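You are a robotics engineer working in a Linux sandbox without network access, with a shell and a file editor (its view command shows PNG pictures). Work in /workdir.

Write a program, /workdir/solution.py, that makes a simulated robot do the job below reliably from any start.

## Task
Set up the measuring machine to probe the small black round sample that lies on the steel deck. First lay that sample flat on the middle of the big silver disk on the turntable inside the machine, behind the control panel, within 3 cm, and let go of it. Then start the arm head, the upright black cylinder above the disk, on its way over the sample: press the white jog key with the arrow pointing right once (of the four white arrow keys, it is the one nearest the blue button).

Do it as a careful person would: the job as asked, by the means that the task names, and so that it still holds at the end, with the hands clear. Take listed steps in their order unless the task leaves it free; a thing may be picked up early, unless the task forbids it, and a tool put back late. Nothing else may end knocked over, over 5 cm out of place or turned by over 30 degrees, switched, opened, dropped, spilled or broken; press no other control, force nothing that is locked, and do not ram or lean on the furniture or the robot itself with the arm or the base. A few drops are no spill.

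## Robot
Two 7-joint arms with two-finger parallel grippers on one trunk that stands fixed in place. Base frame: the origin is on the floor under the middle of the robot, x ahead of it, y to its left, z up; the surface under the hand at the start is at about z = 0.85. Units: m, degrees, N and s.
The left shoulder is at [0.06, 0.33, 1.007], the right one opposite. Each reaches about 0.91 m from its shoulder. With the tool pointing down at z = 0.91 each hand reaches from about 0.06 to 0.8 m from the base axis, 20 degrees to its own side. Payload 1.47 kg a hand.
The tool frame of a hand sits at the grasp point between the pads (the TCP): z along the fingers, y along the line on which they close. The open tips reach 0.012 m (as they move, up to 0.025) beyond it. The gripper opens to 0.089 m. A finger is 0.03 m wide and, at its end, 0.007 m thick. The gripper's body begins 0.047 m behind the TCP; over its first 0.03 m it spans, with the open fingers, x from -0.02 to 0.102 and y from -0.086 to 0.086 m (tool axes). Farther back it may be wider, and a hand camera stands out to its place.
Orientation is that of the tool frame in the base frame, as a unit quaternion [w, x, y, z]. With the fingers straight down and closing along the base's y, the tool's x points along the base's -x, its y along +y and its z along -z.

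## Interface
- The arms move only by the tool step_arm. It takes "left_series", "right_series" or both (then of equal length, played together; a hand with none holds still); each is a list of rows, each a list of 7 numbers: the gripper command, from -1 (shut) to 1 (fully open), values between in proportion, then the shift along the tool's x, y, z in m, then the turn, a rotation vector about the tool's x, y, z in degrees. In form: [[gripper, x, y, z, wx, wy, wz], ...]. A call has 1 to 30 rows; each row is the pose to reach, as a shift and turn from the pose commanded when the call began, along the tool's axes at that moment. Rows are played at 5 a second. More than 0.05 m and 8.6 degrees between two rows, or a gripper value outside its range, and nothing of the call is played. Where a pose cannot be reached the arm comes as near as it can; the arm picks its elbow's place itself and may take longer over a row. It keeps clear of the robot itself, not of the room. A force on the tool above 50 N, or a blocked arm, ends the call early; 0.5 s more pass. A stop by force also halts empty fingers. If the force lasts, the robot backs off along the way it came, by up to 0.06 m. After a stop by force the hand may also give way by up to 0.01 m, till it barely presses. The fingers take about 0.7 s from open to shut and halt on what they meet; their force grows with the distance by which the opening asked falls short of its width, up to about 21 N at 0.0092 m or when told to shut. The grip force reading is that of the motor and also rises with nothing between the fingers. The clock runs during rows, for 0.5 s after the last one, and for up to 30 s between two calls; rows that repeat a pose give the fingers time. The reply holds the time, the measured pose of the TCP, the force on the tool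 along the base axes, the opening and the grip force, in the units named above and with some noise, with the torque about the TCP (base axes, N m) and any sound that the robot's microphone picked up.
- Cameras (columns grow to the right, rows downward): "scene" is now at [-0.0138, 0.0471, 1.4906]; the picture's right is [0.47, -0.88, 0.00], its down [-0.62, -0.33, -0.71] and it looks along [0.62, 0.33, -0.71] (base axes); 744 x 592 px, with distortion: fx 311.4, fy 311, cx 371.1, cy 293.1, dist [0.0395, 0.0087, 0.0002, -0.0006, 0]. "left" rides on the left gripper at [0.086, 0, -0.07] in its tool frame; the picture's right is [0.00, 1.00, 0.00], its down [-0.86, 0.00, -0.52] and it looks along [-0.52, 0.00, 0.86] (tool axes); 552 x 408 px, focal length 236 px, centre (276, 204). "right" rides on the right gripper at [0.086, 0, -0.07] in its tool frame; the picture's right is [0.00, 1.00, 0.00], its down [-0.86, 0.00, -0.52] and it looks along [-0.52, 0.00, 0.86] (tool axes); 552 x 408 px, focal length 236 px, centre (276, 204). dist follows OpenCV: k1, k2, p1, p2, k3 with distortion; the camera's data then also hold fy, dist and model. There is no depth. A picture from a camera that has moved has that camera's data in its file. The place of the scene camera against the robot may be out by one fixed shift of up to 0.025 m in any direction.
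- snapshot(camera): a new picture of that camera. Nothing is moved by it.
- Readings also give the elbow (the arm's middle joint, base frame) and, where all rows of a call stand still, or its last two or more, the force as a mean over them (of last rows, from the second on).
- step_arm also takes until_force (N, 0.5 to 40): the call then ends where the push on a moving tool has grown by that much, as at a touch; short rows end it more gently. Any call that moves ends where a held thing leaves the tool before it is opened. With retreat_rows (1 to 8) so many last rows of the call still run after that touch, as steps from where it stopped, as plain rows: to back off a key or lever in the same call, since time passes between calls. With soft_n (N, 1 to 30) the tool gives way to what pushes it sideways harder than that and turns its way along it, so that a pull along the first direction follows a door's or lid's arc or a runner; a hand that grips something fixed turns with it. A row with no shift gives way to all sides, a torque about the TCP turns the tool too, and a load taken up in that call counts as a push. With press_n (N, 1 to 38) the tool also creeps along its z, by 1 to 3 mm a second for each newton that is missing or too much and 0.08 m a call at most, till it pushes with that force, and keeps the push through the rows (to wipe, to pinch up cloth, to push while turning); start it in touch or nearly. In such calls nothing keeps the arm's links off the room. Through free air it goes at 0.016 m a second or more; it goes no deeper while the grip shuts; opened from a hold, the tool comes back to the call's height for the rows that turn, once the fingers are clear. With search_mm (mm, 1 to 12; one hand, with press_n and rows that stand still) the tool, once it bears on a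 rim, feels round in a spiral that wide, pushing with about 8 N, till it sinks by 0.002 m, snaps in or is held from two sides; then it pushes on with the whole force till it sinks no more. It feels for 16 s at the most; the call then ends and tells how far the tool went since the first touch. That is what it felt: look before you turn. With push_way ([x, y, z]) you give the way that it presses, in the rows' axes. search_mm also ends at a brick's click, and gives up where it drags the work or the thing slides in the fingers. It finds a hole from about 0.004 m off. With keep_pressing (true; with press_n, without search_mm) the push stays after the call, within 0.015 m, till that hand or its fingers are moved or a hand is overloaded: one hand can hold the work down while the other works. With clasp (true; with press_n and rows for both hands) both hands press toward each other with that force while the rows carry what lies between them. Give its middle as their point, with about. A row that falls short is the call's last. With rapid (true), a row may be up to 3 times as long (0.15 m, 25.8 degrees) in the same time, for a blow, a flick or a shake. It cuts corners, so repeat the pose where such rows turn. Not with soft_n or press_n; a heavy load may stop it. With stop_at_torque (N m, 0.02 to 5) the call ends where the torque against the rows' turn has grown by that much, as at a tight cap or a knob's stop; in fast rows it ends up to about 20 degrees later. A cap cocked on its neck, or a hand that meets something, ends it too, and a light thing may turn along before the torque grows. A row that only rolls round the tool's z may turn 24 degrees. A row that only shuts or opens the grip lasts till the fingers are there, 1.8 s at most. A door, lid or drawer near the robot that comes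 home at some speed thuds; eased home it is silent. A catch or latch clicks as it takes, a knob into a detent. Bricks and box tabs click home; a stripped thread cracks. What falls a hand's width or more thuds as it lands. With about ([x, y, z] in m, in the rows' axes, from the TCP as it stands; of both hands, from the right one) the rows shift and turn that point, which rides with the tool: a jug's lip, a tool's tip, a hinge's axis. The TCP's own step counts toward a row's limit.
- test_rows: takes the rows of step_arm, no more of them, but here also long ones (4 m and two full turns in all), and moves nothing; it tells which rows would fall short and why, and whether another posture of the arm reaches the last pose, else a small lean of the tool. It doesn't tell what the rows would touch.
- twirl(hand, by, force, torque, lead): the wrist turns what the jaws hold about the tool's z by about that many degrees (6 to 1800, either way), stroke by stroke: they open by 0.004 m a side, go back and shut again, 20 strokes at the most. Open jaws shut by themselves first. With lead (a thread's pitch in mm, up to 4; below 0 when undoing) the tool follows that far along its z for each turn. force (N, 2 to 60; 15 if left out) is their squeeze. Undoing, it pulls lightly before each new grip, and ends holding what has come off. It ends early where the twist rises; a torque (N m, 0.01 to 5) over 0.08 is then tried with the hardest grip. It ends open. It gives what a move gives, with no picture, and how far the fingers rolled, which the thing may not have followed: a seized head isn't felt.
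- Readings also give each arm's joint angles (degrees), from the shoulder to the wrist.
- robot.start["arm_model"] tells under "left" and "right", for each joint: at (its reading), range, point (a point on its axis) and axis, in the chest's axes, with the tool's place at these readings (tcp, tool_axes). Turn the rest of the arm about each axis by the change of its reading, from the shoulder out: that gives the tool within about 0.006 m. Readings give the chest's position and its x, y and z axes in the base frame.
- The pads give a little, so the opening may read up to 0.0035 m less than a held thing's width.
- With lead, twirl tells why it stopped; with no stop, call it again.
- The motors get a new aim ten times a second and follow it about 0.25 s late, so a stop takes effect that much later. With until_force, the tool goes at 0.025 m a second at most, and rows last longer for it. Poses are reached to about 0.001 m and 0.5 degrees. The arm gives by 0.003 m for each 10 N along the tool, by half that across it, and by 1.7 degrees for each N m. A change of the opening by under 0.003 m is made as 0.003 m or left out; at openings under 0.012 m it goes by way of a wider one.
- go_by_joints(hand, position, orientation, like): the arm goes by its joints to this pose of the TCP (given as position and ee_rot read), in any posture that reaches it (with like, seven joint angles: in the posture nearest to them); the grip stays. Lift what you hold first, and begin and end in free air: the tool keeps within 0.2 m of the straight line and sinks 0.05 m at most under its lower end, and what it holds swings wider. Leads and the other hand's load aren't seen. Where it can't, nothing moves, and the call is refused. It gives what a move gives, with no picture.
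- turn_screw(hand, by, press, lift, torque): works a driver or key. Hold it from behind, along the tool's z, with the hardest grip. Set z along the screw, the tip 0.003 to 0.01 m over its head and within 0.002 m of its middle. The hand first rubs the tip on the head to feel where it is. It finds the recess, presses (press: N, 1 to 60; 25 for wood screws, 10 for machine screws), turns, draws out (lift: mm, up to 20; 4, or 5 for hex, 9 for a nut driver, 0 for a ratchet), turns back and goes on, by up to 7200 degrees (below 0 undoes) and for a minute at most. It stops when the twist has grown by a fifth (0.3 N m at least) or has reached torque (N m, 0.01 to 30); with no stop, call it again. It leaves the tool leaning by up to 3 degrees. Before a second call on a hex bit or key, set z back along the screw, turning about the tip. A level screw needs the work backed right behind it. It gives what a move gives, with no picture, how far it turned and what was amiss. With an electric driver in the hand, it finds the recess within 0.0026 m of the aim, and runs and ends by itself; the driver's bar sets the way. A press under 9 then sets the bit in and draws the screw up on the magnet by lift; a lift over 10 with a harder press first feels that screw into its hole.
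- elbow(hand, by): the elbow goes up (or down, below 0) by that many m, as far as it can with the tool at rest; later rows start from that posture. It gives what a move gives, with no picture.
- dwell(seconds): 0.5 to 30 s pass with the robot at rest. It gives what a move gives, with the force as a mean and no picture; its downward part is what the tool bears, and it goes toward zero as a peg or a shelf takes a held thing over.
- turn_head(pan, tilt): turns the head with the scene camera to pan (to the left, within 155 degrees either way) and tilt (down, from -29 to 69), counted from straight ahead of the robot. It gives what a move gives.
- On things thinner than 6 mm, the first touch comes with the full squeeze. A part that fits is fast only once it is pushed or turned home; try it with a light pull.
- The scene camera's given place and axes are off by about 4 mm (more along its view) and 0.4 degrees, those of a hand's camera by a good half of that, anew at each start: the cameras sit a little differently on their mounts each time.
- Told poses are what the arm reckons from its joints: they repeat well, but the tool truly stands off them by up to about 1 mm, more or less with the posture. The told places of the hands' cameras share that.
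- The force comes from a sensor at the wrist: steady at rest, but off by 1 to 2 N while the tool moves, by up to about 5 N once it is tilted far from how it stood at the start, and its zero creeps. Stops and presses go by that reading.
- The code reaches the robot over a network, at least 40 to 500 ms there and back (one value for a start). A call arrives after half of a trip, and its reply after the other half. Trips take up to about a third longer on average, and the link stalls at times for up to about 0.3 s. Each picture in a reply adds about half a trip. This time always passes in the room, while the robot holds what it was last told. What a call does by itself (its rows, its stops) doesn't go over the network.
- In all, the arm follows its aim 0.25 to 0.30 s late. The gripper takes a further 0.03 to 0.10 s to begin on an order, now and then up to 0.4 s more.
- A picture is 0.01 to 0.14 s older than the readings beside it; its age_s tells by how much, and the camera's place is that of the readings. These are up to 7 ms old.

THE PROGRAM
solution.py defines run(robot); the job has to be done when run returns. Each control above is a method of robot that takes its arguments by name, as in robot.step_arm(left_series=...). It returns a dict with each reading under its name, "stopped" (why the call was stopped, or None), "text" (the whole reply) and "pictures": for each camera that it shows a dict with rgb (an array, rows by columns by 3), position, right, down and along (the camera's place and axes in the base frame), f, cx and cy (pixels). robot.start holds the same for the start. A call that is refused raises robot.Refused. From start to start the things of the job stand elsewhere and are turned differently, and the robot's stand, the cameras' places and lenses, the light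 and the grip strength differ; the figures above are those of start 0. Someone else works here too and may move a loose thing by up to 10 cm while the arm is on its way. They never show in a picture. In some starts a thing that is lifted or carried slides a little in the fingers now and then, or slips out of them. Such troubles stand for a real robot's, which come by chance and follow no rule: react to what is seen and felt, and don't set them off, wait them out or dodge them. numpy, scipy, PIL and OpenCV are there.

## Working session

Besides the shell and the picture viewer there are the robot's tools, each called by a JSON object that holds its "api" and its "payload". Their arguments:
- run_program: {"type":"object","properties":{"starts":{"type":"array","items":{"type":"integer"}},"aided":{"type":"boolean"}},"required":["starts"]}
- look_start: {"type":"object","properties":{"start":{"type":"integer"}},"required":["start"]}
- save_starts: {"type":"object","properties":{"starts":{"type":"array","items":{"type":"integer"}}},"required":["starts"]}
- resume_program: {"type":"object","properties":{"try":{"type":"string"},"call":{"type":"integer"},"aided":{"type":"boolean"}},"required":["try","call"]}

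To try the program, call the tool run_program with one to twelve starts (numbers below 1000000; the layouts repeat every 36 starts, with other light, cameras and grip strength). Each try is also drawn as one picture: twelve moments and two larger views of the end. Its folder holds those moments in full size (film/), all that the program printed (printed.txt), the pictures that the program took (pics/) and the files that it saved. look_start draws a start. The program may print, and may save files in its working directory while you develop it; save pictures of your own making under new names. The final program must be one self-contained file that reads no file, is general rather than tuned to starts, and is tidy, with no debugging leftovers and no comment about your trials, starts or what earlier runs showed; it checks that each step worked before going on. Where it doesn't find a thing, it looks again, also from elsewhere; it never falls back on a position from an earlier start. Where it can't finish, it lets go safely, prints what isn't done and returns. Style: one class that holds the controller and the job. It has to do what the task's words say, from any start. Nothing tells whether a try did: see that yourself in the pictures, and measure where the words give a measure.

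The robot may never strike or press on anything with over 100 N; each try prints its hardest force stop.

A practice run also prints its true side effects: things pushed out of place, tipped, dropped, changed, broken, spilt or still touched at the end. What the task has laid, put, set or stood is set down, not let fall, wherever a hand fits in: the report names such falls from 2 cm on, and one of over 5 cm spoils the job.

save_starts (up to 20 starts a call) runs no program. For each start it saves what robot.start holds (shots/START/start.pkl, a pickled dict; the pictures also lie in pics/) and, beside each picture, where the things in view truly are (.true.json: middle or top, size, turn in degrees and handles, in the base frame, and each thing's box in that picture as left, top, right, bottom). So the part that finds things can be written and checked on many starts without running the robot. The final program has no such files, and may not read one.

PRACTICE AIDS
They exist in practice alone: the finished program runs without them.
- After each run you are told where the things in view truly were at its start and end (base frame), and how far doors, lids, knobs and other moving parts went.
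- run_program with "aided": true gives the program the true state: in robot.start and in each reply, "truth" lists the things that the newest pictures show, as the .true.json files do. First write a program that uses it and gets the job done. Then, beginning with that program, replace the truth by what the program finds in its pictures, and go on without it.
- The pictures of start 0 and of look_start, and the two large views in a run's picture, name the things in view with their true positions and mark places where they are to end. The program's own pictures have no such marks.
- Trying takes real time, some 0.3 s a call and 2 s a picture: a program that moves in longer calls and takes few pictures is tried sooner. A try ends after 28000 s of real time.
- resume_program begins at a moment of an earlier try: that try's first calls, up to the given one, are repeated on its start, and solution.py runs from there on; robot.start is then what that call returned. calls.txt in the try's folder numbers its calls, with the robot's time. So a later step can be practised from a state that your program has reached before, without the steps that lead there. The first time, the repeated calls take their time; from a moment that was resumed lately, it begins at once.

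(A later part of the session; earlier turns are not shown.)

{"api": "run_program", "payload": {"starts": [0,3,4,7,10], "aided": true}}

```text
start 0: the program ran to its end; ended at 128 s after 90 calls; force stops 0; side effects: none; picture: runs/014_start0/film.png
truly, at the start (base frame, m): graphite sample middle [0.409, 0.065, 0.857], turned 125.0 degrees; middle of the circular disk top [0.9, 0.182, 0.998], turned -90.0 degrees; jog right key middle [0.472, 0.178, 0.885], slid to -0.0 (shut 0.0, open 0.002); emergency stop middle [0.547, -0.028, 0.905], slid to -0.0 (shut 0.0, open 0.006); scan key middle [0.468, -0.035, 0.885], slid to -0.0 (shut 0.0, open 0.002); measure key middle [0.468, 0.015, 0.885], slid to -0.0 (shut 0.0, open 0.002); spray bottle trigger middle [0.54, -0.353, 1.075], turned to -0.0 degrees (shut 0.0, open 20.0); zero key middle [0.468, 0.065, 0.885], slid to -0.0 (shut 0.0, open 0.002); jog down key middle [0.454, 0.214, 0.885], slid to -0.0 (shut 0.0, open 0.002); jog left key middle [0.472, 0.25, 0.885], slid to -0.0 (shut 0.0, open 0.002); alumina sample middle [0.477, -0.189, 0.859], turned -90.0 degrees; jog up key middle [0.493, 0.214, 0.885], slid to -0.0 (shut 0.0, open 0.002); steel sample middle [0.539, -0.158, 0.858], turned -90.0 degrees; home key middle [0.468, 0.115, 0.885], slid to -0.0 (shut 0.0, open 0.002); speed dial middle [0.487, 0.312, 0.89], turned to 60.0 degrees (shut 0.0, open 120.0); brass sample middle [0.539, -0.22, 0.859], turned -90.0 degrees
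truly, at the end (base frame, m): graphite sample middle [0.899, 0.181, 1.005], turned -168.0 degrees; middle of the circular disk top [0.9, 0.182, 0.998], turned -90.0 degrees; jog right key middle [0.472, 0.178, 0.885], slid to -0.0 (shut 0.0, open 0.002); jog down key middle [0.454, 0.214, 0.885], slid to -0.0 (shut 0.0, open 0.002); jog left key middle [0.472, 0.25, 0.885], slid to -0.0 (shut 0.0, open 0.002); jog up key middle [0.493, 0.214, 0.885], slid to -0.0 (shut 0.0, open 0.002); speed dial middle [0.487, 0.312, 0.89], turned to 60.0 degrees (shut 0.0, open 120.0); home key middle [0.468, 0.115, 0.885], slid to -0.0 (shut 0.0, open 0.002); zero key middle [0.468, 0.065, 0.885], slid to -0.0 (shut 0.0, open 0.002); spray bottle trigger middle [0.54, -0.353, 1.075], turned to -0.0 degrees (shut 0.0, open 20.0); axis dial middle [0.487, 0.408, 0.89], turned to 0.0 degrees (shut 0.0, open 120.0); measure key middle [0.468, 0.015, 0.885], slid to -0.0 (shut 0.0, open 0.002); mains switch middle [0.557, 0.405, 0.89], turned to 90.0 degrees (shut 0.0, open 90.0); scan key middle [0.468, -0.035, 0.885], slid to -0.0 (shut 0.0, open 0.002); emergency stop middle [0.547, -0.028, 0.905], slid to -0.0 (shut 0.0, open 0.006); front disk clamp middle [0.738, 0.189, 1.002], turned to 0.0 degrees (shut 0.0, open 90.0)
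truly, parts that move: jog right key slides from 0 (shut) to 2 (open) mm: -0 at the start, -0 to -0 on the way, -0 at the end; emergency stop slides from 0 (shut) to 6 (open) mm: -0 at the start, -0 to -0 on the way, -0 at the end; scan key slides from 0 (shut) to 2 (open) mm: -0 at the start, -0 to -0 on the way, -0 at the end; measure key slides from 0 (shut) to 2 (open) mm: -0 at the start, -0 to -0 on the way, -0 at the end; spray bottle trigger turns from 0 (shut) to 20 (open) degrees: -0 at the start, -0 to -0 on the way, -0 at the end; zero key slides from 0 (shut) to 2 (open) mm: -0 at the start, -0 to -0 on the way, -0 at the end; jog down key slides from 0 (shut) to 2 (open) mm: -0 at the start, -0 to -0 on the way, -0 at the end; jog left key slides from 0 (shut) to 2 (open) mm: -0 at the start, -0 to -0 on the way, -0 at the end
mount [-0.6  1.2  6.3] 0.92
[0.4679 0.1143 0.8861] [0.9014 0.1798 0.9961] 45 [0.4124 0.0649 0.8621] 0.83
hover [0.4084 0.0649 0.8621] 0.96 23.0
floor 0.8504 None 0.96
leg [0.408 0.065 0.869] 0.0395 0.0395 33.5
leg [ 0.357 -0.026  0.868] 0.0395 0.0395 34.9
down True [ 0.3597 -0.0261  0.8644] 0.92
hover [ 0.3582 -0.0276  0.8644] 0.98 42.7
floor 0.8506 [ 0.3592 -0.0271  0.8646] 0.91
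DROP 0.525 [0.525 0.101 0.934] None None
TRUE [([0.491, 0.089, 0.887], 0)]
down False None 0.0
search [0.4905 0.0893 0.8866] 0.8669864
hover [0.4865 0.0893 0.8866] 0.82 73.4
TRUE [([0.491, 0.089, 0.887], 0)]
floor 0.8896 None 0.82
leg [ 0.356 -0.025  0.868] 0.038 0.038 80.7
down True [ 0.3623 -0.0255  0.8646] 0.94
hover [ 0.3618 -0.0265  0.8646] 0.99 87.5
TRUE [([0.361, -0.025, 0.857], 0)]
floor 0.8506 [ 0.3618 -0.0265  0.8646] 0.87
leg [ 0.362 -0.027  0.868] 0.0393 0.0393 96.7
leg [0.901 0.18  1.015] 0.0393 0.0393 102.6
down True [0.9006 0.1805 1.0101] 1.0
far [0.9014 0.1808 1.0101] 1.0
key [0.4718 0.1783 0.8861] click 2326

start 3: the program ran to its end; ended at 170 s after 94 calls; force stops 0; side effects: none; picture: runs/014_start3/film.png
truly, at the start (base frame, m): graphite sample middle [0.39, 0.073, 0.857], turned -92.0 degrees; middle of the circular disk top [0.9, 0.182, 0.998], turned -90.0 degrees; jog right key middle [0.472, 0.178, 0.885], slid to -0.0 (shut 0.0, open 0.002); jog down key middle [0.454, 0.214, 0.885], slid to -0.0 (shut 0.0, open 0.002); scan key middle [0.468, -0.035, 0.885], slid to -0.0 (shut 0.0, open 0.002); measure key middle [0.468, 0.015, 0.885], slid to -0.0 (shut 0.0, open 0.002); jog left key middle [0.472, 0.25, 0.885], slid to -0.0 (shut 0.0, open 0.002); jog up key middle [0.493, 0.214, 0.885], slid to -0.0 (shut 0.0, open 0.002); home key middle [0.468, 0.115, 0.885], slid to -0.0 (shut 0.0, open 0.002); zero key middle [0.468, 0.065, 0.885], slid to -0.0 (shut 0.0, open 0.002); speed dial middle [0.487, 0.312, 0.89], turned to 60.0 degrees (shut 0.0, open 120.0); emergency stop middle [0.547, -0.028, 0.905], slid to -0.0 (shut 0.0, open 0.006); alumina sample middle [0.477, -0.189, 0.859], turned -90.0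 degrees; axis dial middle [0.487, 0.408, 0.89], turned to 0.0 degrees (shut 0.0, open 120.0); steel sample middle [0.539, -0.158, 0.858], turned -90.0 degrees; spray bottle trigger middle [0.54, -0.353, 1.075], turned to -0.0 degrees (shut 0.0, open 20.0)
truly, at the end (base frame, m): graphite sample middle [0.903, 0.18, 1.005], turned -171.0 degrees; middle of the circular disk top [0.9, 0.182, 0.998], turned -90.0 degrees; jog right key middle [0.472, 0.178, 0.885], slid to -0.0 (shut 0.0, open 0.002); jog down key middle [0.454, 0.214, 0.885], slid to -0.0 (shut 0.0, open 0.002); jog left key middle [0.472, 0.25, 0.885], slid to -0.0 (shut 0.0, open 0.002); jog up key middle [0.493, 0.214, 0.885], slid to -0.0 (shut 0.0, open 0.002); speed dial middle [0.487, 0.312, 0.89], turned to 60.0 degrees (shut 0.0, open 120.0); home key middle [0.468, 0.115, 0.885], slid to -0.0 (shut 0.0, open 0.002); zero key middle [0.468, 0.065, 0.885], slid to -0.0 (shut 0.0, open 0.002); spray bottle trigger middle [0.54, -0.353, 1.075], turned to -0.0 degrees (shut 0.0, open 20.0); axis dial middle [0.487, 0.408, 0.89], turned to 0.0 degrees (shut 0.0, open 120.0); measure key middle [0.468, 0.015, 0.885], slid to -0.0 (shut 0.0, open 0.002); mains switch middle [0.557, 0.405, 0.89], turned to 90.0 degrees (shut 0.0, open 90.0); scan key middle [0.468, -0.035, 0.885], slid to -0.0 (shut 0.0, open 0.002); emergency stop middle [0.547, -0.028, 0.905], slid to -0.0 (shut 0.0, open 0.006); front disk clamp middle [0.738, 0.189, 1.002], turned to 0.0 degrees (shut 0.0, open 90.0)
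truly, parts that move: jog right key slides from 0 (shut) to 2 (open) mm: -0 at the start, -0 to -0 on the way, -0 at the end; jog down key slides from 0 (shut) to 2 (open) mm: -0 at the start, -0 to -0 on the way, -0 at the end; scan key slides from 0 (shut) to 2 (open) mm: -0 at the start, -0 to -0 on the way, -0 at the end; measure key slides from 0 (shut) to 2 (open) mm: -0 at the start, -0 to -0 on the way, -0 at the end; jog left key slides from 0 (shut) to 2 (open) mm: -0 at the start, -0 to -0 on the way, -0 at the end; jog up key slides from 0 (shut) to 2 (open) mm: -0 at the start, -0 to -0 on the way, -0 at the end; home key slides from 0 (shut) to 2 (open) mm: -0 at the start, -0 to -0 on the way, -0 at the end; zero key slides from 0 (shut) to 2 (open) mm: -0 at the start, -0 to -0 on the way, -0 at the end
mount [-0.6  0.6  2.4] 0.92
[0.4679 0.1155 0.8877] [0.9034 0.1826 0.9947] 45 [0.3905 0.0743 0.8637] 0.99
hover [0.39   0.0738 0.8637] 0.99 28.6
floor 0.8504 None 0.99
down False None 0.44
search [0.3187 0.0146 0.8644] 0.99850345
hover [0.3192 0.0136 0.8644] 0.98 58.5
floor 0.8504 None 0.98
leg [ 0.357 -0.025  0.869] 0.0391 0.0391 70.2
down True [ 0.3567 -0.0249  0.8644] 0.94
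hover [ 0.3587 -0.0259  0.8644] 0.99 80.2
floor 0.8504 [ 0.3582 -0.0259  0.8644] 0.87
DROP 0.445 [0.452 0.047 0.906] None None
TRUE [([0.375, 0.04, 0.857], 180)]
down False None 0.34
search [0.3756 0.0409 0.8644] 0.9960903
hover [0.3776 0.0394 0.8644] 0.99 118.7
TRUE [([0.375, 0.04, 0.857], 180)]
floor 0.8507 [0.3771 0.0394 0.8647] 0.89
leg [0.377 0.04  0.868] 0.0396 0.0396 131.3
leg [0.905 0.179 1.012] 0.0396 0.0396 136.5
down True [0.9047 0.1803 1.0087] 1.0
far [0.9064 0.1806 1.0087] 0.98
key [0.4722 0.1792 0.8877] click 361

start 4: the program ran to its end; ended at 109 s after 64 calls; force stops 0; side effects: sample graphite was dropped, not set down; graphite sample was let fall 15 cm into its place; picture: runs/014_start4/film.png
truly, at the start (base frame, m): graphite sample middle [0.35, 0.14, 0.857], turned -19.0 degrees; middle of the circular disk top [0.9, 0.182, 0.998], turned -90.0 degrees; jog right key middle [0.472, 0.178, 0.885], slid to -0.0 (shut 0.0, open 0.002); jog down key middle [0.454, 0.214, 0.885], slid to -0.0 (shut 0.0, open 0.002); jog left key middle [0.472, 0.25, 0.885], slid to -0.0 (shut 0.0, open 0.002); scan key middle [0.468, -0.035, 0.885], slid to -0.0 (shut 0.0, open 0.002); speed dial middle [0.487, 0.312, 0.89], turned to 60.0 degrees (shut 0.0, open 120.0); measure key middle [0.468, 0.015, 0.885], slid to -0.0 (shut 0.0, open 0.002); jog up key middle [0.493, 0.214, 0.885], slid to -0.0 (shut 0.0, open 0.002); spray bottle trigger middle [0.54, -0.353, 1.075], turned to -0.0 degrees (shut 0.0, open 20.0); zero key middle [0.468, 0.065, 0.885], slid to -0.0 (shut 0.0, open 0.002); home key middle [0.468, 0.115, 0.885], slid to -0.0 (shut 0.0, open 0.002); emergency stop middle [0.547, -0.028, 0.905], slid to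 -0.0 (shut 0.0, open 0.006); axis dial middle [0.487, 0.408, 0.89], turned to 0.0 degrees (shut 0.0, open 120.0); alumina sample middle [0.477, -0.189, 0.859], turned -90.0 degrees; mains switch middle [0.557, 0.405, 0.89], turned to 90.0 degrees (shut 0.0, open 90.0)
truly, at the end (base frame, m): graphite sample middle [0.626, 0.28, 0.881], turned 56.0 degrees; middle of the circular disk top [0.9, 0.182, 0.998], turned -90.0 degrees; jog right key middle [0.472, 0.178, 0.885], slid to -0.0 (shut 0.0, open 0.002); jog down key middle [0.454, 0.214, 0.885], slid to -0.0 (shut 0.0, open 0.002); jog left key middle [0.472, 0.25, 0.885], slid to -0.0 (shut 0.0, open 0.002); jog up key middle [0.493, 0.214, 0.885], slid to -0.0 (shut 0.0, open 0.002); speed dial middle [0.487, 0.312, 0.89], turned to 60.0 degrees (shut 0.0, open 120.0); home key middle [0.468, 0.115, 0.885], slid to -0.0 (shut 0.0, open 0.002); zero key middle [0.468, 0.065, 0.885], slid to -0.0 (shut 0.0, open 0.002); spray bottle trigger middle [0.54, -0.353, 1.075], turned to -0.0 degrees (shut 0.0, open 20.0); axis dial middle [0.487, 0.408, 0.89], turned to 0.0 degrees (shut 0.0, open 120.0); measure key middle [0.468, 0.015, 0.885], slid to -0.0 (shut 0.0, open 0.002); mains switch middle [0.557, 0.405, 0.89], turned to 90.0 degrees (shut 0.0, open 90.0); scan key middle [0.468, -0.035, 0.885], slid to -0.0 (shut 0.0, open 0.002); emergency stop middle [0.547, -0.028, 0.905], slid to -0.0 (shut 0.0, open 0.006); front disk clamp middle [0.738, 0.189, 1.002], turned to 0.0 degrees (shut 0.0, open 90.0)
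truly, parts that move: jog right key slides from 0 (shut) to 2 (open) mm: -0 at the start, -0 to -0 on the way, -0 at the end; jog down key slides from 0 (shut) to 2 (open) mm: -0 at the start, -0 to -0 on the way, -0 at the end; jog left key slides from 0 (shut) to 2 (open) mm: -0 at the start, -0 to -0 on the way, -0 at the end; scan key slides from 0 (shut) to 2 (open) mm: -0 at the start, -0 to -0 on the way, -0 at the end; speed dial turns from 0 (shut) to 120 (open) degrees: 60 at the start, 60 to 60 on the way, 60 at the end; measure key slides from 0 (shut) to 2 (open) mm: -0 at the start, -0 to -0 on the way, -0 at the end; jog up key slides from 0 (shut) to 2 (open) mm: -0 at the start, -0 to -0 on the way, -0 at the end; spray bottle trigger turns from 0 (shut) to 20 (open) degrees: -0 at the start, -0 to -0 on the way, -0 at the end
mount [ 1.2 -3.   0.9] 0.93
[0.4686 0.1131 0.8883] [0.9036 0.18   0.9963] 45 [0.3513 0.1389 0.8643] 1.0
hover [0.3513 0.1394 0.8643] 0.98 24.3
floor 0.8505 None 0.98
leg [0.351 0.14  0.869] 0.0397 0.0397 34.4
leg [ 0.356 -0.027  0.868] 0.0397 0.0397 36.5
down True [ 0.3565 -0.027   0.8645] 0.96
hover [ 0.3575 -0.0275  0.8645] 0.99 45.2
floor 0.851 [ 0.358  -0.0275  0.865 ] 0.94
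DROP 0.745 [0.744 0.208 1.026] None None
TRUE [([0.626, 0.28, 0.881], 0)]
down False None 0.55
search None 0.4902405
search None 0.6371865
search None 0.45516813
search None 0.27727905
search None 0.2982548
search None 0.28421474
search None 0.32429984
search None 0.36951232
Not done: lay the sample on the middle of the disk; press the jog-right key (the sample was not found).

start 7: the program ran to its end; ended at 184 s after 109 calls; force stops 0; side effects: none; picture: runs/014_start7/film.png
truly, at the start (base frame, m): graphite sample middle [0.415, 0.146, 0.857], turned -9.0 degrees; middle of the circular disk top [0.9, 0.182, 0.998], turned -90.0 degrees; jog right key middle [0.472, 0.178, 0.885], slid to -0.0 (shut 0.0, open 0.002); jog down key middle [0.454, 0.214, 0.885], slid to -0.0 (shut 0.0, open 0.002); jog left key middle [0.472, 0.25, 0.885], slid to -0.0 (shut 0.0, open 0.002); jog up key middle [0.493, 0.214, 0.885], slid to -0.0 (shut 0.0, open 0.002); speed dial middle [0.487, 0.312, 0.89], turned to 60.0 degrees (shut 0.0, open 120.0); scan key middle [0.468, -0.035, 0.885], slid to -0.0 (shut 0.0, open 0.002); home key middle [0.468, 0.115, 0.885], slid to -0.0 (shut 0.0, open 0.002); measure key middle [0.468, 0.015, 0.885], slid to -0.0 (shut 0.0, open 0.002); emergency stop middle [0.547, -0.028, 0.905], slid to -0.0 (shut 0.0, open 0.006); zero key middle [0.468, 0.065, 0.885], slid to -0.0 (shut 0.0, open 0.002); spray bottle trigger middle [0.54, -0.353, 1.075], turned to -0.0 degrees (shut 0.0, open 20.0); axis dial middle [0.487, 0.408, 0.89], turned to 0.0 degrees (shut 0.0, open 120.0); alumina sample middle [0.477, -0.189, 0.859], turned -90.0 degrees; steel sample middle [0.539, -0.158, 0.858], turned -90.0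 degrees
truly, at the end (base frame, m): graphite sample middle [0.902, 0.182, 1.005], turned 35.0 degrees; middle of the circular disk top [0.9, 0.182, 0.998], turned -90.0 degrees; jog right key middle [0.472, 0.178, 0.885], slid to -0.0 (shut 0.0, open 0.002); jog down key middle [0.454, 0.214, 0.885], slid to -0.0 (shut 0.0, open 0.002); jog left key middle [0.472, 0.25, 0.885], slid to -0.0 (shut 0.0, open 0.002); jog up key middle [0.493, 0.214, 0.885], slid to -0.0 (shut 0.0, open 0.002); speed dial middle [0.487, 0.312, 0.89], turned to 60.0 degrees (shut 0.0, open 120.0); home key middle [0.468, 0.115, 0.885], slid to -0.0 (shut 0.0, open 0.002); zero key middle [0.468, 0.065, 0.885], slid to -0.0 (shut 0.0, open 0.002); spray bottle trigger middle [0.54, -0.353, 1.075], turned to -0.0 degrees (shut 0.0, open 20.0); axis dial middle [0.487, 0.408, 0.89], turned to 0.0 degrees (shut 0.0, open 120.0); measure key middle [0.468, 0.015, 0.885], slid to -0.0 (shut 0.0, open 0.002); mains switch middle [0.557, 0.405, 0.89], turned to 90.0 degrees (shut 0.0, open 90.0); scan key middle [0.468, -0.035, 0.885], slid to -0.0 (shut 0.0, open 0.002); emergency stop middle [0.547, -0.028, 0.905], slid to -0.0 (shut 0.0, open 0.006); front disk clamp middle [0.738, 0.189, 1.002], turned to 0.0 degrees (shut 0.0, open 90.0)
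truly, parts that move: jog right key slides from 0 (shut) to 2 (open) mm: -0 at the start, -0 to -0 on the way, -0 at the end; jog down key slides from 0 (shut) to 2 (open) mm: -0 at the start, -0 to -0 on the way, -0 at the end; jog left key slides from 0 (shut) to 2 (open) mm: -0 at the start, -0 to -0 on the way, -0 at the end; jog up key slides from 0 (shut) to 2 (open) mm: -0 at the start, -0 to -0 on the way, -0 at the end; speed dial turns from 0 (shut) to 120 (open) degrees: 60 at the start, 60 to 60 on the way, 60 at the end; scan key slides from 0 (shut) to 2 (open) mm: -0 at the start, -0 to -0 on the way, -0 at the end; home key slides from 0 (shut) to 2 (open) mm: -0 at the start, -0 to -0 on the way, -0 at the end; measure key slides from 0 (shut) to 2 (open) mm: -0 at the start, -0 to -0 on the way, -0 at the end
mount [-0.3  0.6  0.9] 0.95
[0.4697 0.1146 0.8868] [0.9032 0.1804 0.9978] 45 [0.4182 0.1456 0.8628] 0.95
hover [0.4152 0.1451 0.8628] 0.94 26.1
floor 0.8513 None 0.94
leg [ 0.358 -0.021  0.87 ] 0.0392 0.0392 39.2
down True [ 0.3603 -0.0211  0.8653] 0.96
hover [ 0.3603 -0.0221  0.8653] 0.99 48.5
floor 0.8518 [ 0.3603 -0.0221  0.8658] 0.93
down False [ 0.3641 -0.0174  0.8658] 0.99
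hover [ 0.3646 -0.0174  0.8658] 1.0 65.0
floor 0.8518 [ 0.3641 -0.0174  0.8658] 0.9
DROP 0.69 [0.695 0.217 1.028] None None
TRUE [([0.671, 0.217, 0.948], 0)]
down False None 0.4
search None 0.4838847
search None 0.5937309
search [0.6767 0.2158 0.9578] 0.73318756
hover [0.6737 0.2158 0.9578] 1.0 111.2
TRUE [([0.671, 0.217, 0.948], 0)]
floor 0.943 None 0.0
down False None 0.0
search [0.6708 0.2848 0.9578] 0.8374518
hover [0.6703 0.2853 0.9578] 1.0 139.4
TRUE [([0.668, 0.286, 0.948], 0)]
floor 0.9428 [0.6698 0.2853 0.9568] 0.99
leg [0.903 0.181 1.015] 0.0392 0.0387 153.4
down True [0.9047 0.1807 1.0118] 1.0
far [0.9057 0.1804 1.0118] 0.99
key [0.4729 0.178  0.8868] click 247

start 10: the program ran to its end; ended at 128 s after 85 calls; force stops 0; side effects: none; picture: runs/014_start10/film.png
truly, at the start (base frame, m): graphite sample middle [0.349, 0.212, 0.857], turned -68.0 degrees; middle of the circular disk top [0.9, 0.232, 0.998], turned -90.0 degrees; jog right key middle [0.472, 0.228, 0.885], slid to -0.0 (shut 0.0, open 0.002); jog down key middle [0.454, 0.264, 0.885], slid to -0.0 (shut 0.0, open 0.002); jog left key middle [0.472, 0.3, 0.885], slid to -0.0 (shut 0.0, open 0.002); home key middle [0.468, 0.165, 0.885], slid to -0.0 (shut 0.0, open 0.002); jog up key middle [0.493, 0.264, 0.885], slid to -0.0 (shut 0.0, open 0.002); scan key middle [0.468, 0.015, 0.885], slid to -0.0 (shut 0.0, open 0.002); speed dial middle [0.487, 0.362, 0.89], turned to 60.0 degrees (shut 0.0, open 120.0); measure key middle [0.468, 0.065, 0.885], slid to -0.0 (shut 0.0, open 0.002); zero key middle [0.468, 0.115, 0.885], slid to -0.0 (shut 0.0, open 0.002); emergency stop middle [0.547, 0.022, 0.905], slid to -0.0 (shut 0.0, open 0.006); spray bottle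 trigger middle [0.54, -0.303, 1.075], turned to -0.0 degrees (shut 0.0, open 20.0); axis dial middle [0.487, 0.458, 0.89], turned to 0.0 degrees (shut 0.0, open 120.0); alumina sample middle [0.477, -0.139, 0.859], turned -90.0 degrees; steel sample middle [0.539, -0.108, 0.858], turned -90.0 degrees
truly, at the end (base frame, m): graphite sample middle [0.901, 0.231, 1.005], turned -23.0 degrees; middle of the circular disk top [0.9, 0.232, 0.998], turned -90.0 degrees; jog right key middle [0.472, 0.228, 0.885], slid to -0.0 (shut 0.0, open 0.002); jog down key middle [0.454, 0.264, 0.885], slid to -0.0 (shut 0.0, open 0.002); home key middle [0.468, 0.165, 0.885], slid to -0.0 (shut 0.0, open 0.002); jog left key middle [0.472, 0.3, 0.885], slid to -0.0 (shut 0.0, open 0.002); jog up key middle [0.493, 0.264, 0.885], slid to -0.0 (shut 0.0, open 0.002); zero key middle [0.468, 0.115, 0.885], slid to -0.0 (shut 0.0, open 0.002); speed dial middle [0.487, 0.362, 0.89], turned to 60.0 degrees (shut 0.0, open 120.0); measure key middle [0.468, 0.065, 0.885], slid to -0.0 (shut 0.0, open 0.002); spray bottle trigger middle [0.54, -0.303, 1.075], turned to -0.0 degrees (shut 0.0, open 20.0); scan key middle [0.468, 0.015, 0.885], slid to -0.0 (shut 0.0, open 0.002); emergency stop middle [0.547, 0.022, 0.905], slid to -0.0 (shut 0.0, open 0.006); axis dial middle [0.487, 0.458, 0.89], turned to 0.0 degrees (shut 0.0, open 120.0); mains switch middle [0.557, 0.455, 0.89], turned to 90.0 degrees (shut 0.0, open 90.0); front disk clamp middle [0.738, 0.239, 1.002], turned to 0.0 degrees (shut 0.0, open 90.0)
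truly, parts that move: jog right key slides from 0 (shut) to 2 (open) mm: -0 at the start, -0 to -0 on the way, -0 at the end; jog down key slides from 0 (shut) to 2 (open) mm: -0 at the start, -0 to -0 on the way, -0 at the end; jog left key slides from 0 (shut) to 2 (open) mm: -0 at the start, -0 to -0 on the way, -0 at the end; home key slides from 0 (shut) to 2 (open) mm: -0 at the start, -0 to -0 on the way, -0 at the end; jog up key slides from 0 (shut) to 2 (open) mm: -0 at the start, -0 to -0 on the way, -0 at the end; scan key slides from 0 (shut) to 2 (open) mm: -0 at the start, -0 to -0 on the way, -0 at the end; speed dial turns from 0 (shut) to 120 (open) degrees: 60 at the start, 60 to 60 on the way, 60 at the end; measure key slides from 0 (shut) to 2 (open) mm: -0 at the start, -0 to -0 on the way, -0 at the end
mount [ 2.7 -0.3 -0.3] 0.96
[0.4677 0.1651 0.8886] [0.9022 0.231  0.9956] 45 [0.3493 0.2126 0.8646] 1.0
hover [0.3753 0.2556 0.8646] 0.99 24.8
hover [0.4003 0.2951 0.8646] 0.98 28.6
hover [0.4003 0.2956 0.8646] 0.99 32.6
floor 0.8504 None 0.99
leg [0.4   0.296 0.868] 0.0396 0.0396 43.2
leg [0.383 0.178 0.868] 0.0396 0.0396 44.7
leg [ 0.356 -0.025  0.869] 0.0396 0.0396 46.9
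down True [ 0.3576 -0.0257  0.8644] 0.98
hover [ 0.3586 -0.0267  0.8644] 0.99 55.6
floor 0.8505 [ 0.3576 -0.0267  0.8645] 0.78
DROP 0.67 [0.67  0.251 1.021] None None
TRUE [([0.657, 0.24, 0.948], 0)]
down False None 0.0
search [0.6586 0.2402 0.9565] 0.9999569
hover [0.6586 0.2402 0.9565] 1.0 87.5
TRUE [([0.657, 0.24, 0.948], 0)]
floor 0.942 [0.6581 0.2397 0.956 ] 0.99
leg [0.902 0.231 1.014] 0.0396 0.0396 99.7
down True [0.9023 0.2309 1.0096] 1.0
far [0.9037 0.232  1.0096] 1.0
key [0.4722 0.2284 0.8886] click 1125
```

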